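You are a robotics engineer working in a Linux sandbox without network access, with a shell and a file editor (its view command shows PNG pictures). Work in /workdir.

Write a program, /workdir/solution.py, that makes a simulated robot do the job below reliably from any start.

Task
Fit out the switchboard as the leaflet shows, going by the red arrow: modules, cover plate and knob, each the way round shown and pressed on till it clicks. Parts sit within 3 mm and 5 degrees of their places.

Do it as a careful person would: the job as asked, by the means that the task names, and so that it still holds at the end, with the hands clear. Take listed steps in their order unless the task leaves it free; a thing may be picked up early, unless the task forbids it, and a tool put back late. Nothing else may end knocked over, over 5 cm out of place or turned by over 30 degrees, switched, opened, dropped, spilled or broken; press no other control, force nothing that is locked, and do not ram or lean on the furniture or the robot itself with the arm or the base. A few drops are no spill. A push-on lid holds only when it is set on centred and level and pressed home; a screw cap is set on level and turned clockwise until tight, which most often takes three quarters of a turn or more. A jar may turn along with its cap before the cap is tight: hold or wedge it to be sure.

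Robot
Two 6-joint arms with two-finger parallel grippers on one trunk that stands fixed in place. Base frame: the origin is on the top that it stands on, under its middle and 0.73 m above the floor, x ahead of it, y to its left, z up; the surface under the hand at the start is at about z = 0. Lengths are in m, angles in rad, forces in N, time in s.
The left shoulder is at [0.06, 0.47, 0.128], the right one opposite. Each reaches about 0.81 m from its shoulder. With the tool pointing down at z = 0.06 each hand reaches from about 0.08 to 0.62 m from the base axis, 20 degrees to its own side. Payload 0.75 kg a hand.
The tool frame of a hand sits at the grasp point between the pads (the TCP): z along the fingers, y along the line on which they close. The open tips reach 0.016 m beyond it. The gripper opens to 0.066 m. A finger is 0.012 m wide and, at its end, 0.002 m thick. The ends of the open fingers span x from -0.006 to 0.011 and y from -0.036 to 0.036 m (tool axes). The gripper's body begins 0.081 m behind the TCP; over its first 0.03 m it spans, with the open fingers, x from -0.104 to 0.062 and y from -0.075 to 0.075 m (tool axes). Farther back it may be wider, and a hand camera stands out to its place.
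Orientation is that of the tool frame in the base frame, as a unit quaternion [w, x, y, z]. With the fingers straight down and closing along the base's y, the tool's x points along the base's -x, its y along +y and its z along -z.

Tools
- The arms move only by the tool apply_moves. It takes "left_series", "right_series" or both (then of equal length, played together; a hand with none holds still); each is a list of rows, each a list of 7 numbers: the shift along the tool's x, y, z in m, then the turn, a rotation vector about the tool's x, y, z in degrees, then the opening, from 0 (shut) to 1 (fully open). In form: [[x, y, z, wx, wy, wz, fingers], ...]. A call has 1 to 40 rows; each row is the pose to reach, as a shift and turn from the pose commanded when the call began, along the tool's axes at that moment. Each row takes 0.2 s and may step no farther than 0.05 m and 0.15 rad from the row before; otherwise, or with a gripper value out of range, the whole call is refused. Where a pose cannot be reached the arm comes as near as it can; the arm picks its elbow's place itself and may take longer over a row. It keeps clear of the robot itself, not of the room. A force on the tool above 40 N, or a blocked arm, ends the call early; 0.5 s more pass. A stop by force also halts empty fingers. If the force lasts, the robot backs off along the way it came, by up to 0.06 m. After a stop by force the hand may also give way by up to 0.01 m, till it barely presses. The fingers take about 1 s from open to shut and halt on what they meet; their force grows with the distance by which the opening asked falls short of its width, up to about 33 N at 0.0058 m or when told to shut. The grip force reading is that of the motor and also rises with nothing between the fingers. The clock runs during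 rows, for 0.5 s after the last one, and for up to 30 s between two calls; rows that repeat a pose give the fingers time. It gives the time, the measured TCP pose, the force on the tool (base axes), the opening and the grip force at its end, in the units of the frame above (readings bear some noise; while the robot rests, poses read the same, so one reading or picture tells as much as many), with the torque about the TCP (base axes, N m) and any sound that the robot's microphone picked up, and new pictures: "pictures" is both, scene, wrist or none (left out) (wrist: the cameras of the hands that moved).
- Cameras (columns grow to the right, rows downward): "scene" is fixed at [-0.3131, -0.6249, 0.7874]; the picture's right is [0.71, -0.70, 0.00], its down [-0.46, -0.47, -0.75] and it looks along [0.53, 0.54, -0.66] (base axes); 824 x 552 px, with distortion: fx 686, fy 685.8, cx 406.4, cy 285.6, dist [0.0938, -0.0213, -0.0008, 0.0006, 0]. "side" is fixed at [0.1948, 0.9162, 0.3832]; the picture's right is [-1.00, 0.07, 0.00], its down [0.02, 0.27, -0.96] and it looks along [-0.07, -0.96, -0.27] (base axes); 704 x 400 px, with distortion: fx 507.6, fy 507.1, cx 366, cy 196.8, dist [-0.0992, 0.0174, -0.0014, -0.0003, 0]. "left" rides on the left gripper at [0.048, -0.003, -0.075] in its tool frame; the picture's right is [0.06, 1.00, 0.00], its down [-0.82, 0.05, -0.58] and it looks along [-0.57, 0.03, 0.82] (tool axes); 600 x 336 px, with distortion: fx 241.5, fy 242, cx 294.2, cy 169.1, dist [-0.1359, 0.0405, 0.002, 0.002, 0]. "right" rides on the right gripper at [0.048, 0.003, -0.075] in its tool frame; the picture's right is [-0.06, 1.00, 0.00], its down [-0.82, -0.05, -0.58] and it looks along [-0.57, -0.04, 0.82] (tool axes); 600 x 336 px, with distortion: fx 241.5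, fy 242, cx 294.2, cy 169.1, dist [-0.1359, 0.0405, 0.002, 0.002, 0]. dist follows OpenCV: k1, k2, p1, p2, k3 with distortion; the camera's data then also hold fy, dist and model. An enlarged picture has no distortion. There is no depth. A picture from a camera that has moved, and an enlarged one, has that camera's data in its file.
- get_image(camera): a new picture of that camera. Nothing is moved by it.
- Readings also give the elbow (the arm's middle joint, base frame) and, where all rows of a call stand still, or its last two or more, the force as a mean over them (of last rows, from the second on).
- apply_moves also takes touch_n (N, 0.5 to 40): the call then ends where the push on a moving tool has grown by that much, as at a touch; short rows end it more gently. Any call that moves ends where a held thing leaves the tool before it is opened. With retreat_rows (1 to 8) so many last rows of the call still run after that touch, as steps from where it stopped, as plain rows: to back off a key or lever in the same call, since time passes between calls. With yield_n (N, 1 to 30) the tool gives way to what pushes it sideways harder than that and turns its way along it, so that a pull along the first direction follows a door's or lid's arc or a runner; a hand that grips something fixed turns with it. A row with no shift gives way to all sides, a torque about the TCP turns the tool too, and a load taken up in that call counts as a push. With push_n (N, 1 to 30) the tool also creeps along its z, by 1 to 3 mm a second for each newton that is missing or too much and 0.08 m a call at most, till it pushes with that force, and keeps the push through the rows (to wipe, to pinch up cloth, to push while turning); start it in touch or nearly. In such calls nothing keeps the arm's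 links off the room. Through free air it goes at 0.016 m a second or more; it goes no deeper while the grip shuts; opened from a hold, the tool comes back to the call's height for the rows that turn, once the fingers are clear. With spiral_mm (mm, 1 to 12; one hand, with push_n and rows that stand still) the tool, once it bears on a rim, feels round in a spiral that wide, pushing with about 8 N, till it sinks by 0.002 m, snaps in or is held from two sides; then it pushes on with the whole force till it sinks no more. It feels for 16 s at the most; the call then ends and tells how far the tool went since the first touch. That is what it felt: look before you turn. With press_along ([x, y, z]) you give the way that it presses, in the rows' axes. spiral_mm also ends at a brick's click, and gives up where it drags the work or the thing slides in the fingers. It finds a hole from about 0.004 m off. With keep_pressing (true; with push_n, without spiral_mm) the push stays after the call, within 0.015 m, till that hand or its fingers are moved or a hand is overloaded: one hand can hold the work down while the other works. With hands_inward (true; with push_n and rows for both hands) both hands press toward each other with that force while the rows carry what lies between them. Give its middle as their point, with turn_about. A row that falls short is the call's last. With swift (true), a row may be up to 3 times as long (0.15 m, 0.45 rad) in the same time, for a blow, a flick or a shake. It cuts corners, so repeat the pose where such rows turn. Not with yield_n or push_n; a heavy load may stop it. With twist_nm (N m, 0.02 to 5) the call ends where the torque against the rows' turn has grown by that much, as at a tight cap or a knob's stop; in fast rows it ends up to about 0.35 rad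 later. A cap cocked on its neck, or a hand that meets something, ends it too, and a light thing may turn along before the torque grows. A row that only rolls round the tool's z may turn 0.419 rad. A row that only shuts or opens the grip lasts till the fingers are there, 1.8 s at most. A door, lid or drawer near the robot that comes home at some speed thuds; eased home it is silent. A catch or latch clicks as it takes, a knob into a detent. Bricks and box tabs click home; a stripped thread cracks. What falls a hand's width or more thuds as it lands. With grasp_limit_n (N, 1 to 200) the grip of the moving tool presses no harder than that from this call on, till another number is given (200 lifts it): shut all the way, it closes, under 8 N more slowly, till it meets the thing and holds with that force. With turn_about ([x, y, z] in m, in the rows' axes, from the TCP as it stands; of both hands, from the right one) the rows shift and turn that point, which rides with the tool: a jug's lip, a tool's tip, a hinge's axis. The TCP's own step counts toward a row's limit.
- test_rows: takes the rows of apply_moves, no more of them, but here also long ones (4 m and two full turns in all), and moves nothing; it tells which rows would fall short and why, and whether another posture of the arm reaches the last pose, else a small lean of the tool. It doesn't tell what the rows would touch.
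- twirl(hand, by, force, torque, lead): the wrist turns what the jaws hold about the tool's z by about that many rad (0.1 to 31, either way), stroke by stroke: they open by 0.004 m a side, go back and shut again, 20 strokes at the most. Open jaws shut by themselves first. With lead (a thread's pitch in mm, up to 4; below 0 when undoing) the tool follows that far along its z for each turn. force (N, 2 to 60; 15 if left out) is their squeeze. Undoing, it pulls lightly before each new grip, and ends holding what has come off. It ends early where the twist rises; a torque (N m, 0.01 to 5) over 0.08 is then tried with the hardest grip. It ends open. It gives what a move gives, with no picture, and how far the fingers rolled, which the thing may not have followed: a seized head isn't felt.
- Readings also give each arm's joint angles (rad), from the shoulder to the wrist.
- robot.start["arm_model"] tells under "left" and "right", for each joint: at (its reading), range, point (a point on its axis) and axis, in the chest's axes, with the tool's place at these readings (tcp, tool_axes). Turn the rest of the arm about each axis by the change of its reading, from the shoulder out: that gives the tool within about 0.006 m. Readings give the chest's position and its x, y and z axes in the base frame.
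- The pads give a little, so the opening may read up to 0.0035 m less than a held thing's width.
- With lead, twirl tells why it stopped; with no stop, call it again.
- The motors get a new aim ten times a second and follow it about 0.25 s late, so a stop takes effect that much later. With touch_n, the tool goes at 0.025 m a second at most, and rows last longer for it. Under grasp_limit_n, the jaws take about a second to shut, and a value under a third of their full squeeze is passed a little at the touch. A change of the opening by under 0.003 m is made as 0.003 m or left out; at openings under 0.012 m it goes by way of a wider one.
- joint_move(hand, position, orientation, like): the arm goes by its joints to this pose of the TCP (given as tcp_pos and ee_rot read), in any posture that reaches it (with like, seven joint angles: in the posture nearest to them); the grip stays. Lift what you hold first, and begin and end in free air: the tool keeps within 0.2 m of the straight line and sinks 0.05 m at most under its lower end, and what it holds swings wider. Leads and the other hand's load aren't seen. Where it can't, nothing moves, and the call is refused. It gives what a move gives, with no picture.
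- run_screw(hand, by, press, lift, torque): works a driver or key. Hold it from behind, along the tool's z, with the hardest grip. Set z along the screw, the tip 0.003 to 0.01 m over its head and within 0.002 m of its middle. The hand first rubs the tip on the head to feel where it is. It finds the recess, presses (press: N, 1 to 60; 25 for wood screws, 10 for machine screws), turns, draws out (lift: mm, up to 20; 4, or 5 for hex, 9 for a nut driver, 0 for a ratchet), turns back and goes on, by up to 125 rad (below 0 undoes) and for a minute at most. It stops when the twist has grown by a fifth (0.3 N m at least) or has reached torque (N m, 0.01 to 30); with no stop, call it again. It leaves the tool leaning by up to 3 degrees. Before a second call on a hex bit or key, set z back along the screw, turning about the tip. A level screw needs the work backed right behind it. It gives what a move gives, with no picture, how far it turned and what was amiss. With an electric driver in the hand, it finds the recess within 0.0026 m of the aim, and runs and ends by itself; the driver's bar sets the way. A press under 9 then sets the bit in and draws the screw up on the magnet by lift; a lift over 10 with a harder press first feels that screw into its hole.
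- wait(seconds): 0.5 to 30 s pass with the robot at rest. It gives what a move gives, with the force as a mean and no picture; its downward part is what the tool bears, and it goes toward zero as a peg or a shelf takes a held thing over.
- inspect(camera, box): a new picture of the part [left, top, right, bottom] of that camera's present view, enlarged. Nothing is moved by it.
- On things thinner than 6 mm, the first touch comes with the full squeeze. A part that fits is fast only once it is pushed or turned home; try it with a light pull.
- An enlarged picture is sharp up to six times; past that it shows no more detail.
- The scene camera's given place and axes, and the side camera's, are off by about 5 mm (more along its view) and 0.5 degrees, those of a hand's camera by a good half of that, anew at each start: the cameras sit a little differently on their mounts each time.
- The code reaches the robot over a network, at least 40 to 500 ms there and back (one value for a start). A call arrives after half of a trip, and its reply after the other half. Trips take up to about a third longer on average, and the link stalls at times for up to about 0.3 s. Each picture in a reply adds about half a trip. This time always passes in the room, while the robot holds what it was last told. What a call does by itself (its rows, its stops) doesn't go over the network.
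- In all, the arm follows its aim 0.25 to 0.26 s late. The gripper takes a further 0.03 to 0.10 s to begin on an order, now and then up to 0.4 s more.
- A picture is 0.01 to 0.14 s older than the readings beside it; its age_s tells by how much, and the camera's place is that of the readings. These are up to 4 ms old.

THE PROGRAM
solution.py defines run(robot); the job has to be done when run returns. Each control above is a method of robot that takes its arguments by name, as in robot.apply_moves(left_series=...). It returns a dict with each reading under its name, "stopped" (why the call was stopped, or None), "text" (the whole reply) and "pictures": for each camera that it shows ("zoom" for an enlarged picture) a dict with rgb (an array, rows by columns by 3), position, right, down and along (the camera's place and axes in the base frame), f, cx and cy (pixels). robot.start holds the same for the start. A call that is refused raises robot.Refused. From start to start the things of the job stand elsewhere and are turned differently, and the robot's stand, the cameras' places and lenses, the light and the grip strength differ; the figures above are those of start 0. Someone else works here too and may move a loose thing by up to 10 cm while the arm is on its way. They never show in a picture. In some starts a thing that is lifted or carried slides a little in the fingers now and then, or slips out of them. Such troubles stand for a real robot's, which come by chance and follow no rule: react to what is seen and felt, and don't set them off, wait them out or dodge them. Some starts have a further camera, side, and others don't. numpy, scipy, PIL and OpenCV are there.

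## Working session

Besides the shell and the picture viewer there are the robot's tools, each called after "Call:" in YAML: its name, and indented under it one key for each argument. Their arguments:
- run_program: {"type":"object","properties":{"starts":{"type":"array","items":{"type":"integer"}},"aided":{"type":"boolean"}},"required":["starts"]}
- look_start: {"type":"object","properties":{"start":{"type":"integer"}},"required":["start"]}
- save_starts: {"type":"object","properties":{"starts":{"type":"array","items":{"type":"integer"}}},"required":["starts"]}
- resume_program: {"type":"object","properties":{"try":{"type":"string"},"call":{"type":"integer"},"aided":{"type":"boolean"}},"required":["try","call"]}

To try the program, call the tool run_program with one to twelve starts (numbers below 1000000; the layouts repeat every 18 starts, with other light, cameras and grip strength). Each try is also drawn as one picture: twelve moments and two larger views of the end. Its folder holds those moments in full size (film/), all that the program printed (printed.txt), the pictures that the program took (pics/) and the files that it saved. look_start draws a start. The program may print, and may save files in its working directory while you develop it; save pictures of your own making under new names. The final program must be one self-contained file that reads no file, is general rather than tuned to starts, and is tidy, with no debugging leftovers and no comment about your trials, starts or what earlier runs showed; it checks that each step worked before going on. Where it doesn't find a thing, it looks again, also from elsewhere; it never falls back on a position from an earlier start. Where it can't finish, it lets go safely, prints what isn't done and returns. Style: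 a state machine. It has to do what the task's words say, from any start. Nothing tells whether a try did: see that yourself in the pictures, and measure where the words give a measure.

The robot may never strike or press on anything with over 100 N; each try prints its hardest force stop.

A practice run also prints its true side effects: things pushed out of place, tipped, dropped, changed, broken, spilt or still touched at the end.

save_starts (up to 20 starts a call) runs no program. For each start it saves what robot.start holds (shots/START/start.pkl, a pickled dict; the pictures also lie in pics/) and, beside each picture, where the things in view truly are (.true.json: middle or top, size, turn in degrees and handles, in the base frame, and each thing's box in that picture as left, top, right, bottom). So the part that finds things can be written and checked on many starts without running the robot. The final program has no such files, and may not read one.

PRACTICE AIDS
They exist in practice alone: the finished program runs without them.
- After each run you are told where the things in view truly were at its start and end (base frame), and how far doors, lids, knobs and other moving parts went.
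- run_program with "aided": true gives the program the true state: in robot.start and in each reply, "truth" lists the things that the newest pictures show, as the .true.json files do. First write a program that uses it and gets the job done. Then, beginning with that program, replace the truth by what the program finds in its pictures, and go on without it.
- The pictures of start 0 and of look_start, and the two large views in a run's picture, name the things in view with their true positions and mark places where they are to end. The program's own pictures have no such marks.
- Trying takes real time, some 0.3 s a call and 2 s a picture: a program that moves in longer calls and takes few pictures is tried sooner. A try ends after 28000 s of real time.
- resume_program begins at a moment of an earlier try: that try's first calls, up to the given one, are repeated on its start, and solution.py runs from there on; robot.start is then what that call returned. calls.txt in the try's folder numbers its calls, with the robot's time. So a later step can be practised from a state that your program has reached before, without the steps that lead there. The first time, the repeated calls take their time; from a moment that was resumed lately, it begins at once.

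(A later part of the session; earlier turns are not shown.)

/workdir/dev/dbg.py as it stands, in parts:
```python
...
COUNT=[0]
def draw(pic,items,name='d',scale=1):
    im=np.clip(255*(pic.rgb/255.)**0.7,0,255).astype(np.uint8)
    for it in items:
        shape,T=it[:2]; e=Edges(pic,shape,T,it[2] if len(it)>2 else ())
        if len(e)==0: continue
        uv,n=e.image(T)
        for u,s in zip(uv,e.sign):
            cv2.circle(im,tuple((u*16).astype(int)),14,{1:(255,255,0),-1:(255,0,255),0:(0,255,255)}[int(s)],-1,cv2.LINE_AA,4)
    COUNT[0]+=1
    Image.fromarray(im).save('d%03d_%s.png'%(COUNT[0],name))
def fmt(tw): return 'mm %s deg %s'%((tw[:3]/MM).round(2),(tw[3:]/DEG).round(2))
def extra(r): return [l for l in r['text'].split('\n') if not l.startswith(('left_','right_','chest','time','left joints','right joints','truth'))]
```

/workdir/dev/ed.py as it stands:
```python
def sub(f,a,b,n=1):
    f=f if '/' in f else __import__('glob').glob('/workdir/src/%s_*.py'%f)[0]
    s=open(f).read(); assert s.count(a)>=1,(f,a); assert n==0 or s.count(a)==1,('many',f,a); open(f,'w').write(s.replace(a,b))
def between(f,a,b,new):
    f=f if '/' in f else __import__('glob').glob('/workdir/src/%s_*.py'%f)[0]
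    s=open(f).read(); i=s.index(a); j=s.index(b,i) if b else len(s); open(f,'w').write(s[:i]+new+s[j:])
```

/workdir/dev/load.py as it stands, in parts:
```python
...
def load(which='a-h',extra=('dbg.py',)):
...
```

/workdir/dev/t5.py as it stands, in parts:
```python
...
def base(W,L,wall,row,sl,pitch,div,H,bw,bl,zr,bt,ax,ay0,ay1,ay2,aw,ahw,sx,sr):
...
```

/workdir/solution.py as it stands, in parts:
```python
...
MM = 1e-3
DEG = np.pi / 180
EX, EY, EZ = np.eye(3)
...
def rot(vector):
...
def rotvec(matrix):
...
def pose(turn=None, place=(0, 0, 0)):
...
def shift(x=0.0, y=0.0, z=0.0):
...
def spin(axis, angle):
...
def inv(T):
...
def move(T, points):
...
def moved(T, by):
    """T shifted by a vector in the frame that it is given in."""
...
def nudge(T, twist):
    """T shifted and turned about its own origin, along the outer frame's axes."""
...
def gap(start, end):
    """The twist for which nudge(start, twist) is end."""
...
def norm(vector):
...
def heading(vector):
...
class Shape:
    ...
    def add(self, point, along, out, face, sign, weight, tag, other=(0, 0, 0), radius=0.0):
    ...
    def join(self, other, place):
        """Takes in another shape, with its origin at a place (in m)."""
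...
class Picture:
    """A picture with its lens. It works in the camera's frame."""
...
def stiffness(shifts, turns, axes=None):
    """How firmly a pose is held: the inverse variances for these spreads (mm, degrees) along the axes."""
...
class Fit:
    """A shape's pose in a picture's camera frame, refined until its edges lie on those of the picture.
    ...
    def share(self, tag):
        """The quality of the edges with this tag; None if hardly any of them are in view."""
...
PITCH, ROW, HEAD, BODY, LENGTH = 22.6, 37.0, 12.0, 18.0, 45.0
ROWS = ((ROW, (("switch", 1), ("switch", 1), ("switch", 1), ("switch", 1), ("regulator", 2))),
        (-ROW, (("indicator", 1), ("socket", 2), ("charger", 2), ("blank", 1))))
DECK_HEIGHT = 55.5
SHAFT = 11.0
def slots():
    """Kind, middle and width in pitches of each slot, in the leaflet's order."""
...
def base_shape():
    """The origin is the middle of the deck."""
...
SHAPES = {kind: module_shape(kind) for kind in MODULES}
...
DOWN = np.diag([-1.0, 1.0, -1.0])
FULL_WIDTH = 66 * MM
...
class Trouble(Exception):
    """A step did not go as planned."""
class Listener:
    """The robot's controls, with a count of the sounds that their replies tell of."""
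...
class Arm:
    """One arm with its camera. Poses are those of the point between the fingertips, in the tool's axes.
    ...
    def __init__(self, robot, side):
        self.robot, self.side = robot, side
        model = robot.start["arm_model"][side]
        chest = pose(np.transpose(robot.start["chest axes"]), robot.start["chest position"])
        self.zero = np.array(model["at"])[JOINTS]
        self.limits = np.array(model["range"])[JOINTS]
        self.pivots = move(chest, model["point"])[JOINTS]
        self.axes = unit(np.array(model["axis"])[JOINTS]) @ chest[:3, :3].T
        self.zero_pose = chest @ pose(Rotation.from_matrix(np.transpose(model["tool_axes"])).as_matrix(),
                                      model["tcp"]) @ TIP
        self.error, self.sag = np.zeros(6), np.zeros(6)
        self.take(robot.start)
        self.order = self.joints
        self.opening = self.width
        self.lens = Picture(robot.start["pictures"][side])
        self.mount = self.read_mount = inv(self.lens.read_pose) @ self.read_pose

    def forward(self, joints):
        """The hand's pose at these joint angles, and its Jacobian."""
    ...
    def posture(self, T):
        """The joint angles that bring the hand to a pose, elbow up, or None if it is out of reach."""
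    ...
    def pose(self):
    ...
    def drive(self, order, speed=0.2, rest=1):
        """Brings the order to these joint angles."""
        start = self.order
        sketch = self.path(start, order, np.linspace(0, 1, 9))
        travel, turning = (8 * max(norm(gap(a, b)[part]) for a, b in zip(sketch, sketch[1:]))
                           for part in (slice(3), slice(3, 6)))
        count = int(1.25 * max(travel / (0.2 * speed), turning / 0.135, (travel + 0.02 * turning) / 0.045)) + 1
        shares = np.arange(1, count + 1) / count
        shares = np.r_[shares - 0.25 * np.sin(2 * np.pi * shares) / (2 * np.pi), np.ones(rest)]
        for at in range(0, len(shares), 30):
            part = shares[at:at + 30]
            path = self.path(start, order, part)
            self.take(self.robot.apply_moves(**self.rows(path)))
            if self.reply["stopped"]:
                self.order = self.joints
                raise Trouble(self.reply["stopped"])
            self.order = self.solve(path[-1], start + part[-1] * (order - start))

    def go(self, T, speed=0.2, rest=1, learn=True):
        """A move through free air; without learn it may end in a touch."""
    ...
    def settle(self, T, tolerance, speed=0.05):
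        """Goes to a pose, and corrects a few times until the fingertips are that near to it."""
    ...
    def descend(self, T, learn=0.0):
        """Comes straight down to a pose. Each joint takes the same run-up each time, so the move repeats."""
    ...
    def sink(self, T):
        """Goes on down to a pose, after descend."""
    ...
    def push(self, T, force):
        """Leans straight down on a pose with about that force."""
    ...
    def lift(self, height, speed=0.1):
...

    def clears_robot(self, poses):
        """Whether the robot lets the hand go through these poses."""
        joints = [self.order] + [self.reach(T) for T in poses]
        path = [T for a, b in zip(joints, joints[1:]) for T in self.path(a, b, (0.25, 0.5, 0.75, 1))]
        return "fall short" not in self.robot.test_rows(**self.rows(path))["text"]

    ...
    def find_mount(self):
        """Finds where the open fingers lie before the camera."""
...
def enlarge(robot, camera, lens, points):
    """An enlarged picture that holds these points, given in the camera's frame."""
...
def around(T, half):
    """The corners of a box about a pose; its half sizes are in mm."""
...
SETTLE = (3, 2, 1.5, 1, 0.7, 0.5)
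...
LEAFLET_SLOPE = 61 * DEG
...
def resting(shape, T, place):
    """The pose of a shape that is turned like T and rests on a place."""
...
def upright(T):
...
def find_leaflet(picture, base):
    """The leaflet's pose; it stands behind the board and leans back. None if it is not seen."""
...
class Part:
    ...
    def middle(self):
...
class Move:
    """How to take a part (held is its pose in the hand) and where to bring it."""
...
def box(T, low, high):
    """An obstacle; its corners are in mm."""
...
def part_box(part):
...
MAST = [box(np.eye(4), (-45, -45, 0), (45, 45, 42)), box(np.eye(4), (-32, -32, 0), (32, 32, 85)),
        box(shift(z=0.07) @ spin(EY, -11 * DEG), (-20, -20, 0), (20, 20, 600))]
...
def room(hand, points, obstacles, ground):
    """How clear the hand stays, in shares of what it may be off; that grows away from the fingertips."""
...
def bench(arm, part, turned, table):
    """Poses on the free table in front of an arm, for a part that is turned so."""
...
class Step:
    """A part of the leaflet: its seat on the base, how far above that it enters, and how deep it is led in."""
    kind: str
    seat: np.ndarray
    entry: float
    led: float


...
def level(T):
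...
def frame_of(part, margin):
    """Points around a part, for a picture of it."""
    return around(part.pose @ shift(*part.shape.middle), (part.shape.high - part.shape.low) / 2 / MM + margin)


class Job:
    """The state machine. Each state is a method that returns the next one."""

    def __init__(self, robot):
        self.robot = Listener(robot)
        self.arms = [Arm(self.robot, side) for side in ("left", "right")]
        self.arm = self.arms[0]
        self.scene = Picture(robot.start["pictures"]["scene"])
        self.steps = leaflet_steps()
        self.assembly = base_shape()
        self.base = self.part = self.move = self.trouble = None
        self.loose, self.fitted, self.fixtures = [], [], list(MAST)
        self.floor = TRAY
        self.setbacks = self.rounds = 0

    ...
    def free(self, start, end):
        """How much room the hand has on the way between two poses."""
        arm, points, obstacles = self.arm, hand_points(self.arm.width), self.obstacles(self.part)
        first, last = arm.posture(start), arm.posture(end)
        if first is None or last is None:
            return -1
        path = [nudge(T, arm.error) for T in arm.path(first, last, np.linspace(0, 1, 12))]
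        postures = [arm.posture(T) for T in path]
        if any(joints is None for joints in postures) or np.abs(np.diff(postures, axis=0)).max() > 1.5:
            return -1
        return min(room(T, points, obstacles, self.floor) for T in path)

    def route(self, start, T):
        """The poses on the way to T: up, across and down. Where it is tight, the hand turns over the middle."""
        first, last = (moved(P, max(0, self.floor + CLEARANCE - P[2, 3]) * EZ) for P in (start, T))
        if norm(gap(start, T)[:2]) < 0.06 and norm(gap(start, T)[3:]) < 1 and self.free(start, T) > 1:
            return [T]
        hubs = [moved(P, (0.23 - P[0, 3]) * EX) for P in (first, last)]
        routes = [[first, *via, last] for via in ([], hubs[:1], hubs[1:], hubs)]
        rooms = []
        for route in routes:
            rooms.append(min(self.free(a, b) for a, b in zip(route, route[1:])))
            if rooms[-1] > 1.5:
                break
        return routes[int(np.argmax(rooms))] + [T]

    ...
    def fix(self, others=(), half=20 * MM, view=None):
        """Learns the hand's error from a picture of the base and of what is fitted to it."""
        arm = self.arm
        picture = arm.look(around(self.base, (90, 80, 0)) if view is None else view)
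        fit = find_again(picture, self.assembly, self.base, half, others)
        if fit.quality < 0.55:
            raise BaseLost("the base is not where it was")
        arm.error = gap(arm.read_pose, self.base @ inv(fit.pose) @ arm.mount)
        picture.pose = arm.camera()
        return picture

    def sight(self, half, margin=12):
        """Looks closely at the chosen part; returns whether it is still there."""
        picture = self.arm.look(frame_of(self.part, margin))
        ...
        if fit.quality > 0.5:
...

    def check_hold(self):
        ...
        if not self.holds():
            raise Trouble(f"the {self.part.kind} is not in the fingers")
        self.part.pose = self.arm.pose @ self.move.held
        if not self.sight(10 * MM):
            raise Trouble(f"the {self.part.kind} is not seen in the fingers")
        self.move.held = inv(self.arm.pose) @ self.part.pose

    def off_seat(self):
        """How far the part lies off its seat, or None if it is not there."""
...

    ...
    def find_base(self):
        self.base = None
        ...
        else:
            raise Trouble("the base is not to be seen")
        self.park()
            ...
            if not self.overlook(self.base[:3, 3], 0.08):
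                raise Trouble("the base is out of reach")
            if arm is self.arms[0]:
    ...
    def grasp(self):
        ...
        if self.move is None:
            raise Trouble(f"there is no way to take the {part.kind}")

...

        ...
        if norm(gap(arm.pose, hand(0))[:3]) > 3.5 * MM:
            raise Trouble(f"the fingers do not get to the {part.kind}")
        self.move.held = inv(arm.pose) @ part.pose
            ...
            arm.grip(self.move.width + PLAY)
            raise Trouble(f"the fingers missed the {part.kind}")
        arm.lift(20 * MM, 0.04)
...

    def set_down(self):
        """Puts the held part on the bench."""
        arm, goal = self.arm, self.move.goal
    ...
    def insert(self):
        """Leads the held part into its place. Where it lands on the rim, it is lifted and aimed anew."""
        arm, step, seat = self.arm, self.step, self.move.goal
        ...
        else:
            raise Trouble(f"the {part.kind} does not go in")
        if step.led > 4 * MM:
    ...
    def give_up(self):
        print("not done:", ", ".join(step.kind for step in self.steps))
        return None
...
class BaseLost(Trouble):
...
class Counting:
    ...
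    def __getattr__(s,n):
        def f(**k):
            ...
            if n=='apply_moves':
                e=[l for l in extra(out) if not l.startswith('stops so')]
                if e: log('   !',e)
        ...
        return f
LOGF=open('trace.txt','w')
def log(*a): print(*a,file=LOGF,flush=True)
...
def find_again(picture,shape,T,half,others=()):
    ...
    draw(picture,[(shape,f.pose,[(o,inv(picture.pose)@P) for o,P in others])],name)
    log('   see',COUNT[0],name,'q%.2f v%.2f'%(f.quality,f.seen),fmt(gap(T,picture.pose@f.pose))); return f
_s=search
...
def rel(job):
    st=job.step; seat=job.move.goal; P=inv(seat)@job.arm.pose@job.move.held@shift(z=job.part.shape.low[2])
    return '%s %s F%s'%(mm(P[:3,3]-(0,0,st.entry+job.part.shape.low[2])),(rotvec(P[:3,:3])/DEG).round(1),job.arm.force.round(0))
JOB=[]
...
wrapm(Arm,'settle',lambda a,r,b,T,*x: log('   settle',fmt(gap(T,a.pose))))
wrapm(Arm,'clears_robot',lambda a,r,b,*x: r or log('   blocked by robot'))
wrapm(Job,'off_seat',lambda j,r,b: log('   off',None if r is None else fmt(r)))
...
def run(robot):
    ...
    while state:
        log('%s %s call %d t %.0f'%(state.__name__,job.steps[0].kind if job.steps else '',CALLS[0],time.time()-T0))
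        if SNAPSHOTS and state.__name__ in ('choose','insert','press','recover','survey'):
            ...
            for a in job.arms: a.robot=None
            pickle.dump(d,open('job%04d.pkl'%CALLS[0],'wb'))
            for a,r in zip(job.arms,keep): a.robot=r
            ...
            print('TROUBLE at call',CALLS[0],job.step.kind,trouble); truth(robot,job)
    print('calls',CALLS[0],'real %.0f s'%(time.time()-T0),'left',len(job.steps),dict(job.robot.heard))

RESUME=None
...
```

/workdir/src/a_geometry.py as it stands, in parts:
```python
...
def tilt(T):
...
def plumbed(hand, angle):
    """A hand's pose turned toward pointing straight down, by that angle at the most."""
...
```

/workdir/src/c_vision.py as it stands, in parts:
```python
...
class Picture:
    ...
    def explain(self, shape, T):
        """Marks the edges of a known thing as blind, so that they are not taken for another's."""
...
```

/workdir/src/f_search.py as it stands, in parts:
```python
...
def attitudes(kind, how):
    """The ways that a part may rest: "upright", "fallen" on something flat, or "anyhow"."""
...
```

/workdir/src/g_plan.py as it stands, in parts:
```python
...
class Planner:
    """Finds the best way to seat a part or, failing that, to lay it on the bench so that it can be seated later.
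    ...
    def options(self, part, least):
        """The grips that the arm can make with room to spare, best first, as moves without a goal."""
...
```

```bash
cd /workdir/dev; python3 - <<'E'
from ed import *
between('g','    def bench(self','    def plan(self','''    def bench(self, part, grip, rest, slack):
        """A pose on the bench, that many degrees short of a rest, at which a part can be let go. None if there is none."""
        turned = plumbed(rest @ inv(grip.held), slack * DEG) @ grip.held
        if room(resting(part.shape, turned, np.zeros(3)) @ inv(grip.held), grip.opening, [], 0) < 0.9:
            return None
        outward = np.sign(self.arm.pivots[0, 1])
        for (x, y), yaw in itertools.product(((0.3, -0.03), (0.24, 0), (0.36, 0.04)), range(0, 360, 30)):
            place = np.r_[self.arm.pivots[0, :2] + (x, outward * y), self.table]
            goal, settled = (resting(part.shape, spin(EZ, yaw * DEG) @ T, place) for T in (turned, rest))
            hand = goal @ inv(grip.held)
            joints = self.arm.posture(hand)
            if joints is not None and abs(joints[5]) < 2.4 and room(
                    hand, grip.opening, self.obstacles, self.table) > 0.9 and self.leads_on(Part(part.kind, settled)):
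                return goal
        return None

    def leads_on(self, part):
        """Whether a part on the bench is upright or can be stood upright from there."""
        key = part.pose.round(3).tobytes()
        if key not in self.onward:
            self.onward[key] = upright(part.pose) or any(
                self.bench(part, grip, np.eye(4), 25 if part.kind == "knob" else 5) is not None
                for grip in self.options(part, 0.9))
        return self.onward[key]

    def set_aside(self, part, grips, allowed):
        """A move to the bench: upright if that can be, else on the part's side."""
        aims = [(0, 0), (0, 5), (0, 10)] + [(0, 25)] * (part.kind == "knob")
        if part.kind != "plate":
            aims += itertools.product((83, -83), (0, 12))
        for (angle, slack), grip in itertools.product(aims, grips):
            axis = grip.held[1, :3] if part.kind == "knob" and abs(grip.held[1, 2]) < 0.5 else EY
            goal = self.bench(part, grip, spin(axis, angle * DEG), slack)
            if goal is not None and allowed(grip):
                return Move(grip.held, grip.width, grip.opening, goal, False)
        return None

''')
E
cat > ../src/h_job.py <<'E'


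# --------------------------------------------------------------------- job

@dataclass(eq=False)
class Step:
    """A part of the leaflet: its seat on the base, how far above that it enters, and how deep it is led in."""
    kind: str
    seat: np.ndarray
    entry: float
    led: float


def leaflet_steps():
    steps = [Step(kind, shift(x * MM, y * MM, HEAD * MM), BODY * MM, 12 * MM) for kind, x, y, _ in slots()]
    regulator = next(step.seat for step in steps if step.kind == "regulator")
    return steps + [Step("plate", shift(z=10 * MM), HEAD * MM, 4 * MM),
                    Step("knob", regulator @ shift(z=16.5 * MM), (SHAFT - 0.5) * MM, 7 * MM)]


SYMMETRIC = ("indicator", "charger", "blank", "plate")
TRAY = 4 * MM
CLEARANCE = 125 * MM
LEDGES = (-33.7, -BODY, 0, HEAD)
FEELERS = ((0, 0), (0, 0), (0.5, 0), (-0.5, 0), (0, 0.5), (0, -0.5), (1, 0), (-1, 0), (0, 1), (0, -1))
MOST_SETBACKS, MOST_ROUNDS = 10, 30


def frame_of(part, margin):
    """Points around a part, for a picture of it."""
    return around(part.pose @ shift(*part.shape.middle), (part.shape.high - part.shape.low) / 2 / MM + margin)


def patch(place, half):
    """The corners of a level square."""
    return around(shift(*place), (half / MM, half / MM, 0))


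class Job:
    """The state machine. Each state is a method that returns the next one."""

    def __init__(self, robot):
        self.robot = Listener(robot)
        self.arms = [Arm(self.robot, side) for side in ("left", "right")]
        self.arm = self.arms[0]
        self.scene = Picture(robot.start["pictures"]["scene"])
        self.steps = leaflet_steps()
        self.assembly = base_shape()
        self.base = self.part = self.move = self.trouble = self.lost = None
        self.loose, self.fitted, self.ghosts, self.fixtures = [], [], [], list(MAST)
        self.floor = TRAY
        self.setbacks = self.rounds = self.pops = 0

    # --- what is where

    @property
    def step(self):
        return self.steps[0]

    def seats(self):
        seat = self.base @ self.step.seat
        return [seat, seat @ spin(EZ, np.pi)] if self.step.kind in SYMMETRIC else [seat]

    def obstacles(self, without=None):
        boxes = self.fixtures + [part_box(part) for part in self.loose if part is not without]
        if self.base is not None:
            boxes += [box(self.base, low / MM, high / MM) for low, high in SHAPES["base"].boxes]
            for step in self.fitted:
                boxes += [box(self.base @ step.seat, low / MM, high / MM) for low, high in SHAPES[step.kind].boxes]
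        return boxes

    def over_base(self, point, margin=0.0):
        return (np.abs(move(inv(self.base), point)[:2]) < np.add((0.125, 0.105), margin)).all()

    def candidates(self):
        return [part for part in self.loose if part.kind == self.step.kind]

    def missing(self):
        return Counter(step.kind for step in self.steps) - Counter(part.kind for part in self.loose)

    def holds(self):
        return self.arm.opening == 0 and self.arm.width > 10 * MM

    def planner(self, arm):
        return Planner(arm, self.seats(), self.obstacles(self.part), self.floor - TRAY)

    # --- moving

    def use(self, arm):
        if arm is not self.arm:
            self.park()
            self.arm = arm

    def park(self):
        self.travel(pose(DOWN, np.r_[self.arm.pivots[0, :2] + (0.32, 0), 0.2]))

    def free(self, start, end):
        """How much room the hand has on the way between two poses."""
        arm, obstacles = self.arm, self.obstacles(self.part)
        first, last = arm.posture(start), arm.posture(end)
        if first is None or last is None:
            return -1
        path = [nudge(T, arm.error) for T in arm.path(first, last, np.linspace(0, 1, 12))]
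        postures = [arm.posture(T) for T in path]
        if any(joints is None for joints in postures) or np.abs(np.diff(postures, axis=0)).max() > 1.5:
            return -1
        return min(room(T, arm.width, obstacles, self.floor) for T in path)

    def raised(self, T):
        """A pose over T at the height for travelling, which leans less if need be."""
        top = moved(T, max(0, self.floor + CLEARANCE - T[2, 3]) * EZ)
        poses = [plumbed(top, angle * DEG) for angle in (0, 15, 30, 60)]
        return next((P for P in poses if self.arm.posture(P) is not None), top)

    def route(self, start, T):
        """The poses on the way to T: up, across and down. Where it is tight, the hand turns over the middle."""
        if norm(gap(start, T)[:2]) < 0.06 and norm(gap(start, T)[3:]) < 1 and self.free(start, T) > 1:
            return [T]
        first, last = self.raised(start), self.raised(T)
        hubs = [self.raised(moved(P, (0.25 - P[0, 3]) * EX)) for P in (first, last)]
        best, most = None, -np.inf
        for via in ([], hubs[:1], hubs[1:], hubs):
            route = [first, *via, last]
            clear = min(self.free(a, b) for a, b in zip(route, route[1:]))
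            if clear > most:
                best, most = route, clear
            if clear > 1.5:
                break
        return best + [T]

    def travel(self, T, speed=0.2):
        at = self.arm.pose
        for stop in self.route(at, T):
            if norm(gap(at, stop)) > 1 * MM:
                self.arm.go(stop, speed if abs(stop[2, 3] - at[2, 3]) < 0.02 else 0.6 * speed)
            at = stop

    def back_off(self):
        """Draws the hand back from what it is at."""
        arm = self.arm
        up = moved(arm.pose, 0.04 * EZ)
        for T in (up if self.holds() else arm.pose @ shift(z=-0.04), up, plumbed(up, 10 * DEG)):
            if arm.posture(T) is not None:
                arm.go(T, 0.06)
                return

    def overlook(self, point, height, yaws=(), size=0.0):
        """Brings the camera over a thing of that size, with the open fingertips at that height above it."""
        arm, obstacles = self.arm, self.obstacles()
        side = np.sign(arm.pivots[0, 1]) * np.pi / 2
        for back, yaw in itertools.product((0.15, 0.5, 0.9), (*yaws, -side, 0, np.pi, side)):
            hand = pose(rot(EZ * yaw) @ DOWN, point + height * EZ) @ shift(back * height + max(0, size - 0.05))
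            if room(hand, FULL_WIDTH, obstacles, self.floor) > 1 and arm.posture(hand) is not None and (
                    arm.clears_robot(self.route(arm.pose, hand))):
                arm.opening = FULL_WIDTH
                self.travel(hand)
                arm.drive(arm.order)
                return True
        return False

    def hand_on(self, T):
        """The upright hand with its fingertips at a place on the base, closing along the arrow."""
        hands = [pose(rot(EZ * (heading(self.base[:3, 0]) + turn)) @ DOWN, T[:3, 3]) for turn in (0, np.pi)]
        return max(hands, key=lambda hand: hand[:3, 0] @ (self.arm.pivots[0] - T[:3, 3]))

    # --- looking

    def scene_view(self, points):
        picture = Picture(enlarge(self.robot, "scene", self.scene, move(inv(self.scene.pose), points)))
        picture.pose = self.scene.pose
        return picture

    def arms_near(self, point):
        return sorted(self.arms, key=lambda arm: norm(arm.pivots[0] - point))

    def far_views(self, margin, places=None):
        """Pictures from the scene camera, each with the middle and half size of its patch."""
        self.park()
        for x, y in places or itertools.product((0.29, 0.05), (0.12, -0.12, 0.36, -0.36)):
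            place = np.array([x, y, self.floor])
            yield self.scene_view(patch(place + 0.03 * EZ, 0.12 + margin)), place, 0.125

    def near_views(self, margin, places=None):
        """The same from the hands' cameras."""
        grid = itertools.product((0.08, 0.24, 0.4, -0.08, -0.24, -0.4), (0.32, 0.16, 0.0))
        rim = itertools.product((0.08, 0.24, 0.4, -0.08, -0.24, -0.4), (-0.14, 0.48))
        side = np.sign(self.arm.pivots[0, 1])
        for x, y in places or [(x, side * y) for y, x in itertools.chain(grid, rim)]:
            place = np.array([x, y, self.floor])
            self.use(self.arms_near(place)[0])
            if self.overlook(place, 0.2):
                yield self.near_view(place, 0.085 + margin), place, 0.09

    def near_view(self, place, half):
        """A picture of a patch from the hand. If the base is in it, the hand's error is learnt as well."""
        on_base = self.base is not None and self.over_base(place, 0.03)
        if on_base:
            self.fix()
        return self.arm.look(np.r_[patch(place, half), patch(place + on_base * 0.06 * EZ, half)])

    def fix(self, others=(), half=20 * MM, view=None):
        """Learns the hand's error from a picture of the base and of what is fitted to it."""
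        arm = self.arm
        picture = arm.look(around(self.base, (90, 80, 0)) if view is None else view)
        fit = find_again(picture, self.assembly, self.base, half, others)
        if fit.quality < 0.5:
            raise BaseLost("the base is not where it was")
        arm.error = gap(arm.read_pose, self.base @ inv(fit.pose) @ arm.mount)

    def find(self, picture, kind, place, half, rests, count, without=None):
        """The parts of a kind in a patch that are not known yet, best first."""
        taken = [part.middle for part in self.loose if part is not without and part.kind != "plate"] + self.ghosts
        finds = search(picture, kind, place, half, rests, count, taken * (kind != "plate"),
                       [(self.assembly, self.base)])
        return [(quality, Part(kind, T)) for quality, T in finds]

    def collect(self, view, kinds, how):
        """Adds the parts of these kinds that a view shows to the loose ones."""
        picture, place, half = view
        picture.explain(self.assembly, self.base)
        for kind in sorted(kinds, key=lambda kind: kind == "blank"):
            heights = [self.floor + 12 * MM * (kind == "plate")]
            if how == "anyhow" and self.over_base(place, half):
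                heights += [self.base[2, 3] + ledge * MM for ledge in LEDGES]
            finds = [find for z in heights for find in self.find(
                picture, kind, np.r_[place[:2], z], half, attitudes(kind, how), 6 if how == "upright" else 2)]
            for _, part in sorted(finds, key=lambda find: -find[0]):
                known = [other.middle for other in self.loose] + self.ghosts
                if kind in self.missing() and all(norm(part.middle - point) > 20 * MM for point in known):
                    self.loose.append(part)

    def sight(self, half, others=()):
        """Looks closely at the chosen part; returns whether it is still there."""
        picture = self.arm.look(frame_of(self.part, 12))
        fit = find_again(picture, self.part.shape, self.part.pose, half, others)
        if fit.quality > 0.5:
            self.part.pose = picture.pose @ fit.pose
        return fit.quality > 0.5

    def check_hold(self):
        """Sees how the part lies in the fingers; returns by what angle that has changed."""
        if not self.holds():
            raise Trouble(f"the {self.part.kind} is not in the fingers")
        before = self.move.held
        for angle in (0, 10, -10, 20, -20):
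            self.part.pose = self.arm.pose @ spin(EY, angle * DEG) @ before
            if self.sight(10 * MM):
                self.move.held = inv(self.arm.pose) @ self.part.pose
                return norm(gap(before, self.move.held)[3:])
        raise Trouble(f"the {self.part.kind} is not seen in the fingers")

    def hover(self, step, back=0.0):
        """Brings the open hand over a seat and learns its error there."""
        seat = self.base @ step.seat
        self.arm.opening = FULL_WIDTH
        self.travel(self.hand_on(seat) @ shift(back, 0, -35 * MM - back / 2), 0.1)
        self.arm.drive(self.arm.order)
        self.fix([] if step in self.fitted else [(SHAPES[step.kind], seat)])

    def off_seat(self):
        """How far the next part lies off its seat, or None if it is not seen there."""
        step, seat = self.step, self.base @ self.step.seat
        self.hover(step, 0.07 * (step.kind == "plate"))
        shape, picture = SHAPES[step.kind], self.arm.look(frame_of(Part(step.kind, seat), 10))
        camera = inv(picture.pose)
        hold = stiffness((1.5, 1.5, 4), 2, camera[:3, :3])
        fit = max((Fit(picture, shape, camera @ moved(seat, z * MM * EZ), hold, SETTLE,
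                       [(self.assembly, camera @ self.base)]) for z in (0, 4, 9)), key=lambda fit: fit.quality)
        off, mark = gap(seat, picture.pose @ fit.pose), fit.share("mark")
        there = fit.quality > 0.6 and (mark is None or mark > 0.5)
        return off if there and norm(off[:2]) < 3 * MM and abs(off[5]) < 5 * DEG else None

    # --- states

    def get_ready(self):
        for self.arm in self.arms:
            self.arm.opening = FULL_WIDTH
            self.park()
            for height in (0.01, -0.06, 0.1):
                self.arm.lift(height)
                if self.arm.find_mount():
                    break
            else:
                raise Trouble("a hand's camera does not show its fingers")
        return self.find_base

    def find_base(self):
        """Finds the base with each camera, and the leaflet behind it."""
        self.base = None
        for picture, place, half in itertools.chain(self.far_views(0.11), self.near_views(0.11)):
            finds = search(picture, "base", place, half, attitudes("base", "upright"))
            if finds:
                self.base = level(finds[0][1])
                break
        else:
            raise BaseLost("the base is not to be seen")
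        self.park()
        picture = self.scene_view(around(self.base, (135, 115, 0)))
        far = find_again(picture, self.assembly, self.base, 40 * MM)
        if far.quality > 0.6:
            self.base = level(picture.pose @ far.pose)
        for arm in self.arms:
            self.use(arm)
            if not self.overlook(self.base[:3, 3], 0.08):
                raise BaseLost("the base is out of reach")
            if arm is self.arms[0]:
                self.fix(half=50 * MM, view=around(self.base, (130, 120, 0)))
                self.base = moved(self.base, -arm.error[:3])
                arm.error[:3] = 0
            self.fix(half=35 * MM)
        self.floor = self.base[2, 3] - DECK_HEIGHT * MM
        if far.quality > 0.6:
            self.scene.pose = self.base @ inv(far.pose)
        self.park()
        leaflet = find_leaflet(self.scene_view(around(self.base @ shift(0, 0.28, 0.07), (270, 110, 150))), self.base)
        if leaflet is not None:
            self.fixtures = MAST + [box(leaflet, (-213, -5, -200), (213, 305, 0))]
        else:
            foot = self.base @ shift(0, 0.17, -DECK_HEIGHT * MM) @ spin(EX, LEAFLET_SLOPE)
            self.fixtures = MAST + [box(foot, (-300, 0, -200), (300, 320, 0))]
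        self.loose = []
        return self.survey

    def survey(self):
        """Looks for the parts that are still to be fitted, ever more closely until the next one is found."""
        kind = self.step.kind
        if self.lost is not None:
            for view in itertools.chain(self.near_views(0.02, [self.lost]), self.far_views(0, [self.lost])):
                self.collect(view, [kind], "anyhow")
                if kind not in self.missing():
                    return self.choose
        views = []
        for view in self.far_views(0.015):
            views.append(view)
            self.collect(view, self.missing(), "upright")
            if not self.missing():
                break
        for view in views:
            if kind in self.missing():
                self.collect(view, [kind], "fallen")
        for how in ("fallen", "anyhow"):
            for view in () if self.candidates() else self.near_views(0.015):
                self.collect(view, self.missing(), "upright")
                if not self.candidates():
                    self.collect(view, [kind], how)
                if self.candidates():
                    break
        if not self.candidates():
            self.ghosts = []
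            raise Trouble(f"no {kind} is to be seen")
        return self.choose

    def choose(self):
        """Picks the next part: one that has fallen on the base, else the nearest upright one."""
        if self.robot.pops > self.pops:
            return self.secure
        if not self.steps:
            return self.finish
        self.rounds += 1
        if self.rounds > MOST_ROUNDS:
            return self.give_up
        if not self.candidates() or self.lost is not None and self.step.kind in self.missing() and self.rounds < 6:
            return self.survey if self.rounds % 2 or not self.candidates() else self.take_nearest
        return self.take_nearest

    def take_nearest(self):
        self.part = min(self.candidates(), key=lambda part: norm(part.middle - self.base[:3, 3]) + (
            not upright(part.pose) and not self.over_base(part.middle)))
        return self.approach

    def approach(self):
        """Looks at the part from close by, and all around if it is not there."""
        part = self.part
        plans = ((arm, self.planner(arm).plan(part, lambda grip: True)) for arm in self.arms_near(part.middle))
        arm, plan = next(((arm, plan) for arm, plan in plans if plan), (self.arms_near(part.middle)[0], None))
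        self.use(arm)
        yaws = [heading((part.pose @ inv(plan.held))[:3, 1]) - np.pi / 2] if plan else []
        standing = tilt(part.pose) < 5 * DEG
        rests = attitudes(part.kind, "upright") if standing else [part.pose] + attitudes(part.kind, "fallen")
        for height, half in ((0.065 + part.shape.reach / 4, 0.03), (0.2, 0.11)):
            if not self.overlook(part.middle, height, yaws, part.shape.reach):
                continue
            place = np.r_[part.middle[:2], part.ground]
            picture = self.near_view(place, half + part.shape.reach)
            if not standing:
                picture.explain(self.assembly, self.base)
            finds = self.find(picture, part.kind, place, half, rests, 4 if standing else 2, part)
            if finds:
                part.pose = finds[0][1].pose
                return self.grasp if half < 0.1 else self.choose
        self.loose.remove(part)
        self.ghosts.append(part.middle)
        return self.choose

    def grasp(self):
        arm, part = self.arm, self.part

        def hand(grip, back=0.0):
            T = level(part.pose) if tilt(part.pose) < 4 * DEG else part.pose
            return T @ inv(grip.held) @ shift(z=-back)

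        def allowed(grip):
            return arm.clears_robot(self.route(arm.pose, hand(grip, 0.04)) + [hand(grip)])

        self.lost = None
        self.move = grip = self.planner(arm).plan(Part(part.kind, hand(Move(np.eye(4), 0, 0, None, False))), allowed)
        if grip is None:
            raise Trouble(f"there is no way to take the {part.kind}")
        arm.opening, planned = grip.opening, hand(grip)
        self.travel(hand(grip, 0.04))
        for back in (0.04, 0.02):
            arm.settle(hand(grip, back), 3 * MM)
            if not self.sight(12 * MM, [(self.assembly, self.base)]):
                return self.choose
            change = gap(planned, hand(grip))
            if norm(change[:3]) > 20 * MM or norm(change[3:]) > 12 * DEG:
                return self.choose
        arm.settle(hand(grip), 1.2 * MM, 0.04)
        if norm(gap(arm.pose, hand(grip))[:3]) > 3.5 * MM:
            raise Trouble(f"the fingers do not get to the {part.kind}")
        arm.grip(0)
        if abs(arm.width + 1 * MM - grip.width) > 4 * MM:
            arm.grip(grip.opening)
            raise Trouble(f"the fingers missed the {part.kind}")
        arm.lift(20 * MM, 0.04)
        self.check_hold()
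        return self.insert if grip.seats else self.set_down

    def set_down(self):
        """Puts the held part on the bench."""
        arm, grip = self.arm, self.move

        def hand(height):
            return moved(grip.goal, height * MM * EZ) @ inv(grip.held)

        self.travel(hand(25), 0.15)
        if not self.trouble:
            self.check_hold()
        arm.settle(hand(8), 2 * MM)
        for height in (0, -3, -6, -9):
            arm.go(hand(height), 0.02, 2, learn=False)
            if arm.pose[2, 3] - hand(height)[2, 3] > 3 * MM:
                break
        self.part.pose = arm.pose @ grip.held
        arm.go(arm.pose, 0.02, learn=False)
        arm.grip(grip.opening)
        self.back_off()
        trouble, self.trouble = self.trouble, None
        return self.find_base if isinstance(trouble, BaseLost) else self.choose

    def insert(self):
        """Leads the held part into its place. Where it lands on the rim, it is lifted and aimed anew."""
        arm, step, part, grip = self.arm, self.step, self.part, self.move

        def hand(height, aside=(0, 0)):
            return grip.goal @ shift(aside[0] * MM, aside[1] * MM, step.entry + height * MM) @ inv(grip.held)

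        def miss():
            """Where the part's foot is, in mm from the mouth of its place."""
            foot = move(inv(grip.goal) @ arm.pose @ grip.held, part.shape.low[2] * EZ)
            return (foot - (step.entry + part.shape.low[2]) * EZ) / MM

        def look(half):
            self.check_hold()
            self.fix([(part.shape, part.pose)], half)

        self.travel(hand(25), 0.15)
        look(20 * MM)
        for attempt, aside in enumerate(np.multiply(FEELERS, 3 if part.kind == "plate" else 1)):
            arm.descend(hand(6), 1.0 if attempt == 0 else 0.5)
            look(0)
            for _ in range(3):
                arm.descend(hand(4), 0.6)
                if norm(miss()[:2]) < (0.9 if part.kind == "plate" else 0.6):
                    break
            arm.descend(hand(-4, aside))
            if miss()[2] > -2:
                arm.sink(hand(-6, aside))
            if miss()[2] < -2 and (part.kind != "plate" or self.check_hold() < 2 * DEG):
                break
            arm.lift(12 * MM, 0.04)
            self.check_hold()
        else:
            raise Trouble(f"the {part.kind} does not go in")
        if step.led > 4 * MM:
            arm.sink(hand(-step.led / MM, miss()))
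        arm.go(arm.pose, 0.02, learn=False)
        part.pose = arm.pose @ grip.held
        arm.grip(grip.width + (4 if part.kind == "plate" else 7) * MM)
        arm.lift(20 * MM, 0.04)
        return self.press

    def press_on(self, step, off, most):
        """Presses on a part with growing force until it clicks; returns whether it did."""
        arm, clicks = self.arm, self.robot.clicks
        raised = {"switch": 2.4, "indicator": 3.1}.get(step.kind, 0) * MM
        top = self.hand_on(moved(self.base @ step.seat, off + raised * EZ))
        arm.grip(34 * MM if step.kind == "regulator" and not self.steps else 22 * MM * (step.kind == "regulator"))
        arm.descend(moved(top, 4 * MM * EZ), 0.8)
        for force in (2, 7, 12, 16, 20, 24, 27, 30):
            arm.push(top, force)
            if self.robot.clicks > clicks or force >= most or arm.force[2] > 33:
                break
        arm.push(top, 0)
        arm.lift(15 * MM, 0.05)
        return self.robot.clicks > clicks

    def press(self):
        """Presses the next part home, and sees that it sits."""
        step = self.step
        clicked = self.robot.clicks - self.robot.pops > len(self.fitted)
        for presses in range(4):
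            off = self.off_seat()
            if off is None:
                break
            if off[2] < (2 if clicked else 0.6 if presses > 1 else -9) * MM:
                self.assembly.join(SHAPES[step.kind], step.seat[:3, 3])
                self.fitted.append(self.steps.pop(0))
                self.loose.remove(self.part)
                self.setbacks, self.rounds, self.ghosts, self.lost = 0, 0, [], None
                return self.choose
            if presses < 3:
                if step.kind == "plate":
                    self.hover(step)
                clicked |= self.press_on(step, off[:3], 30)
        print(f"the {step.kind} is not in its seat")
        return self.lose

    def secure(self):
        """Presses on each fitted part again, since one of them was heard to come loose."""
        self.pops = self.robot.pops
        for step in reversed(self.fitted):
            self.hover(step)
            self.press_on(step, 0.5 * MM * EZ, 27 if step.kind == "plate" else 20)
        return self.choose

    def lose(self):
        """Forgets where the part is, except for where to look first."""
        self.loose.remove(self.part)
        self.lost, self.ghosts, self.rounds = tuple(self.part.middle[:2]), [], 0
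        self.setbacks += 1
        return self.survey if self.setbacks < MOST_SETBACKS else self.give_up

    def recover(self):
        """Gets clear after a step that failed, and finds out where to go on."""
        arm, trouble = self.arm, self.trouble
        print(trouble)
        self.setbacks += 1
        if self.setbacks > MOST_SETBACKS:
            return self.give_up
        carrying = arm.opening == 0 and self.part in self.loose and self.move is not None
        if carrying:
            self.part.pose = arm.pose @ self.move.held
        arm.drive(arm.order)
        if self.holds():
            self.back_off()
            self.move = self.planner(arm).set_aside(self.part, [self.move], lambda grip: True)
            return self.set_down if self.move else self.give_up
        self.back_off()
        arm.grip(FULL_WIDTH)
        self.trouble = None
        if self.base is None or isinstance(trouble, BaseLost):
            return self.find_base
        if carrying and norm(gap(self.part.pose, self.seats()[0])[:2]) < 30 * MM:
            return self.press
        if carrying:
            return self.lose
        self.loose = []
        return self.choose

    def give_up(self):
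        print("not done:", ", ".join(step.kind for step in self.steps))
        return None

    def finish(self):
        self.park()
        return None


def run(robot):
    job = Job(robot)
    state = job.get_ready
    while state:
        try:
            state = state()
        except (Trouble, robot.Refused) as trouble:
            job.trouble, state = trouble, job.recover
E
cat > trace.py <<'E'

import time, traceback, os
T0=time.time()
def mm(v): return np.round(np.asarray(v)/MM,1)
def ls(v,n=1): return str(np.round(np.asarray(v,float),n).tolist()).replace(', ',' ')
def wrapm(cls,name,after=None,before=None):
    f=getattr(cls,name)
    @functools.wraps(f)
    def g(self,*a,**k):
        b=before(self,*a,**k) if before else None
        r=f(self,*a,**k)
        if after: after(self,r,b,*a,**k)
        return r
    setattr(cls,name,g)
CALLS=[0]; LAST={}; DROP=[None]
class Counting:
    def __init__(s,r): s.r=r; s.start=r.start; s.Refused=r.Refused
    def __getattr__(s,n):
        def f(**k):
            CALLS[0]+=1; out=getattr(s.r,n)(**k)
            if n!='test_rows':
                e=[l for l in extra(out) if not l.startswith('stops so') and (n=='apply_moves' or l.startswith('heard'))]
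                if e: log('   !',str(e)[:150])
            if out.get('truth'): LAST['truth']=out['truth']
            return out
        return f
LOGF=open('trace.txt','w')
def log(*a): print(*a,file=LOGF,flush=True)
def desc(T): return '%s y%d t%d'%(ls(T[:3,3]/MM),round(heading(T[:3,0])/DEG),round(tilt(T)/DEG))
_fa=find_again
def find_again(picture,shape,T,half,others=()):
    f=_fa(picture,shape,T,half,others); name=([k for k,v in SHAPES.items() if v is shape]+['assembly'])[0]
    draw(picture,[(shape,f.pose,[(o,inv(picture.pose)@P) for o,P in others])],name)
    g=gap(T,picture.pose@f.pose); log('   see',COUNT[0],name,'q%.2f v%.2f'%(f.quality,f.seen),ls(g[:3]/MM),ls(g[3:]/DEG)); return f
_s=search
def search(picture,kind,place,half,rests,*a,**k):
    t=time.time(); r=_s(picture,kind,place,half,rests,*a,**k)
    if r or half<0.05 or abs(half-0.11)<1e-6 or len(rests)>10:
        draw(picture,[(SHAPES[kind],inv(picture.pose)@T) for q,T in r[:3]],'search_'+kind)
        log('   search',COUNT[0],kind,'z%d n%d %.0fs'%(place[2]/MM,len(rests),time.time()-t),' | '.join('%.2f %s'%(q,desc(T)) for q,T in r[:4]))
    return r
def before_collect(j,view,kinds,how):
    if how=='anyhow':
        p=view[0]; s=p.smooth; p.smooth=None
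        pickle.dump((view,list(kinds),j.base,j.assembly,j.floor,j.loose,LAST.get('truth')),open('lost%04d.pkl'%CALLS[0],'wb')); p.smooth=s
wrapm(Job,'collect',None,before_collect)
def rel(job):
    st=job.step; seat=job.move.goal; P=inv(seat)@job.arm.pose@job.move.held@shift(z=job.part.shape.low[2])
    return '%s %s F%s'%(ls(mm(P[:3,3]-(0,0,st.entry+job.part.shape.low[2]))),ls(rotvec(P[:3,:3])/DEG),ls(job.arm.force,0))
JOB=[]
def after_desc(a,r,b,T,learn=0):
    j=JOB[0]
    log('   descend',learn,rel(j) if j.holds() else ls(gap(T,a.pose)[:3]/MM))
wrapm(Arm,'descend',after_desc)
wrapm(Arm,'sink',lambda a,r,b,T: log('   sink',rel(JOB[0])))
wrapm(Arm,'push',lambda a,r,b,T,F: log('   push',F,ls(mm(gap(T,a.pose)[:3])),ls(a.force,0)))
wrapm(Arm,'grip',lambda a,r,b,w: log('   grip',mm(w),mm(a.width)))
wrapm(Arm,'settle',lambda a,r,b,T,*x: log('   settle',ls(gap(T,a.pose)[:3]/MM),ls(a.force,0)))
wrapm(Arm,'clears_robot',lambda a,r,b,*x: r or log('   blocked by robot'))
wrapm(Job,'off_seat',lambda j,r,b: log('   off',None if r is None else ls(r[:3]/MM)+ls(r[3:]/DEG)))
wrapm(Planner,'plan',lambda p,r,b,part,*x: log('   plan %s %.1fs'%(p.arm.side,time.time()-b),r and '%s w%d/%d z%s x%s'%('seat' if r.seats else 'bench '+desc(r.goal),r.width/MM,r.opening/MM,ls((part.pose@inv(r.held))[:3,2],2),ls((part.pose@inv(r.held))[:3,0]))),lambda *a: time.time())
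RNG=np.random.default_rng(); _drive=Arm.drive
def drive(a,order,speed=0.2,rest=1):
    j=JOB[0]
    if DROP[0] is not None and j.holds() and a is j.arm and j.move and j.part in j.loose:
        length=norm(gap(a.forward(a.order)[0],a.forward(order)[0])[:3])/speed+0.5
        if DROP[0]<length:
            _drive(a,a.order+(order-a.order)*DROP[0]/length,speed,0); DROP[0]=None
            log('   DROP',j.part.kind,desc(inv(j.base)@a.pose@j.move.held))
            a.opening=j.move.width+0.012
            try: _drive(a,a.order+(order-a.order)*0.05,speed,1)
            except Trouble: pass
            a.opening=0; _drive(a,a.order); raise Trouble('test drop')
        DROP[0]-=length
    _drive(a,order,speed,rest)
Arm.drive=drive
def truth(robot,job):
    r=robot.get_image(camera='scene'); CALLS[0]+=1
    for t in r.get('truth',[]):
        if job.steps and job.step.kind in t['name'].replace('regulator knob','knob'): log('   truth',t['centre'],t['yaw'],t['tilt'])
def run(robot):
    import sys,types
    m=types.ModuleType(Job.__module__); m.__dict__.update(globals()); sys.modules[Job.__module__]=m
    job = Job(Counting(robot)); JOB.append(job)
    state = job.get_ready; armed=set(); notes=[]
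    if ONLY: job.steps=[s for i,s in enumerate(job.steps) if i in ONLY]
    if RESUME:
        saved=pickle.load(open(RESUME,'rb')); name=saved.pop('state'); heard=saved.pop('heard'); vars(job).update(saved); job.robot=Listener(Counting(robot)); job.robot.heard=heard
        for a in job.arms: a.robot=job.robot
        state=getattr(job,name)
    globals()['print']=lambda *a,**k: __import__('builtins').print(*a,**{'file':LOGF,**k})
    while state:
        name=state.__name__
        log('%s %s call %d t %.0f'%(name,job.steps[0].kind if job.steps else '',CALLS[0],time.time()-T0))
        if name in ('choose','insert','press','recover','survey') and time.time()-T0<LIMIT:
            d=dict(vars(job)); d.pop('robot'); d['state']=name; d['heard']=job.robot.heard
            keep=[(a.robot,a.lens.smooth) for a in job.arms]; sm=job.scene.smooth; job.scene.smooth=None
            for a in job.arms: a.robot=None; a.lens.smooth=None; a.reply={}
            pickle.dump(d,open('job%04d.pkl'%CALLS[0],'wb')); job.scene.smooth=sm
            for a,r in zip(job.arms,keep): a.robot,a.lens.smooth=r
        if name=='insert' and job.step not in armed:
            armed.add(job.step); DROP[0]=RNG.uniform(*DROP_AT) if RNG.random()<DROPS.get(job.step.kind,DROPS.get('*',0)) else None
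        if name=='press': DROP[0]=None
        if name=='take_nearest' and FALLEN_FIRST:
            f=[p for p in job.candidates() if not upright(p.pose) or p.middle[1]>0.37]
            if f: job.part=f[0]; state=job.approach
        if time.time()-T0>LIMIT: notes.append('TIME'); break
        try:
            state = state()
        except (Trouble, robot.Refused) as trouble:
            log('TROUBLE',trouble,[ '%s:%d'%(f.name,f.lineno) for f in traceback.extract_tb(trouble.__traceback__) if f.name not in('g','drive')][1:])
            job.trouble, state = trouble, job.recover
            notes.append('%s:%s'%(job.step.kind if job.steps else '','slip' if 'left the tool' in str(trouble) else str(trouble)[:34])); truth(robot,job)
    __import__('builtins').print('real %.0f s'%(time.time()-T0),'left',len(job.steps),dict(job.robot.heard),notes)
E
cat > build.py <<'E'
import sys,glob,os
files=sorted(glob.glob('/workdir/src/[%s]_*.py'%sys.argv[1]))+['/workdir/dev/'+f for f in sys.argv[2:] if f.endswith('.py')]
text=''.join(open(f).read() for f in files)
if 'trace.py' in sys.argv: text+='\nRESUME=None;ONLY=None;DROPS={};DROP_AT=(1,12);FALLEN_FIRST=False;LIMIT=2400\n'+''.join(a+'\n' for a in sys.argv[2:] if '=' in a)
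open('/workdir/solution.py','w').write(text)
compile(text,'s','exec')
E
sed -i "s/Image.fromarray(im).save('d%03d_%s.png'%(COUNT\[0\],name))/Image.fromarray(im).save('d%03d_%s.jpg'%(COUNT[0],name),quality=88)/" dbg.py
cd ..; python3 dev/build.py a-h dbg.py trace.py 'ONLY=(0,4,10)' FALLEN_FIRST=True LIMIT=900; python3 -m pyflakes solution.py 2>&1 | head; df -h /workdir | tail -1
```

```text
python3.13: No module named pyflakes
/dev/vda        252G  8.1G   74G  10% /
```

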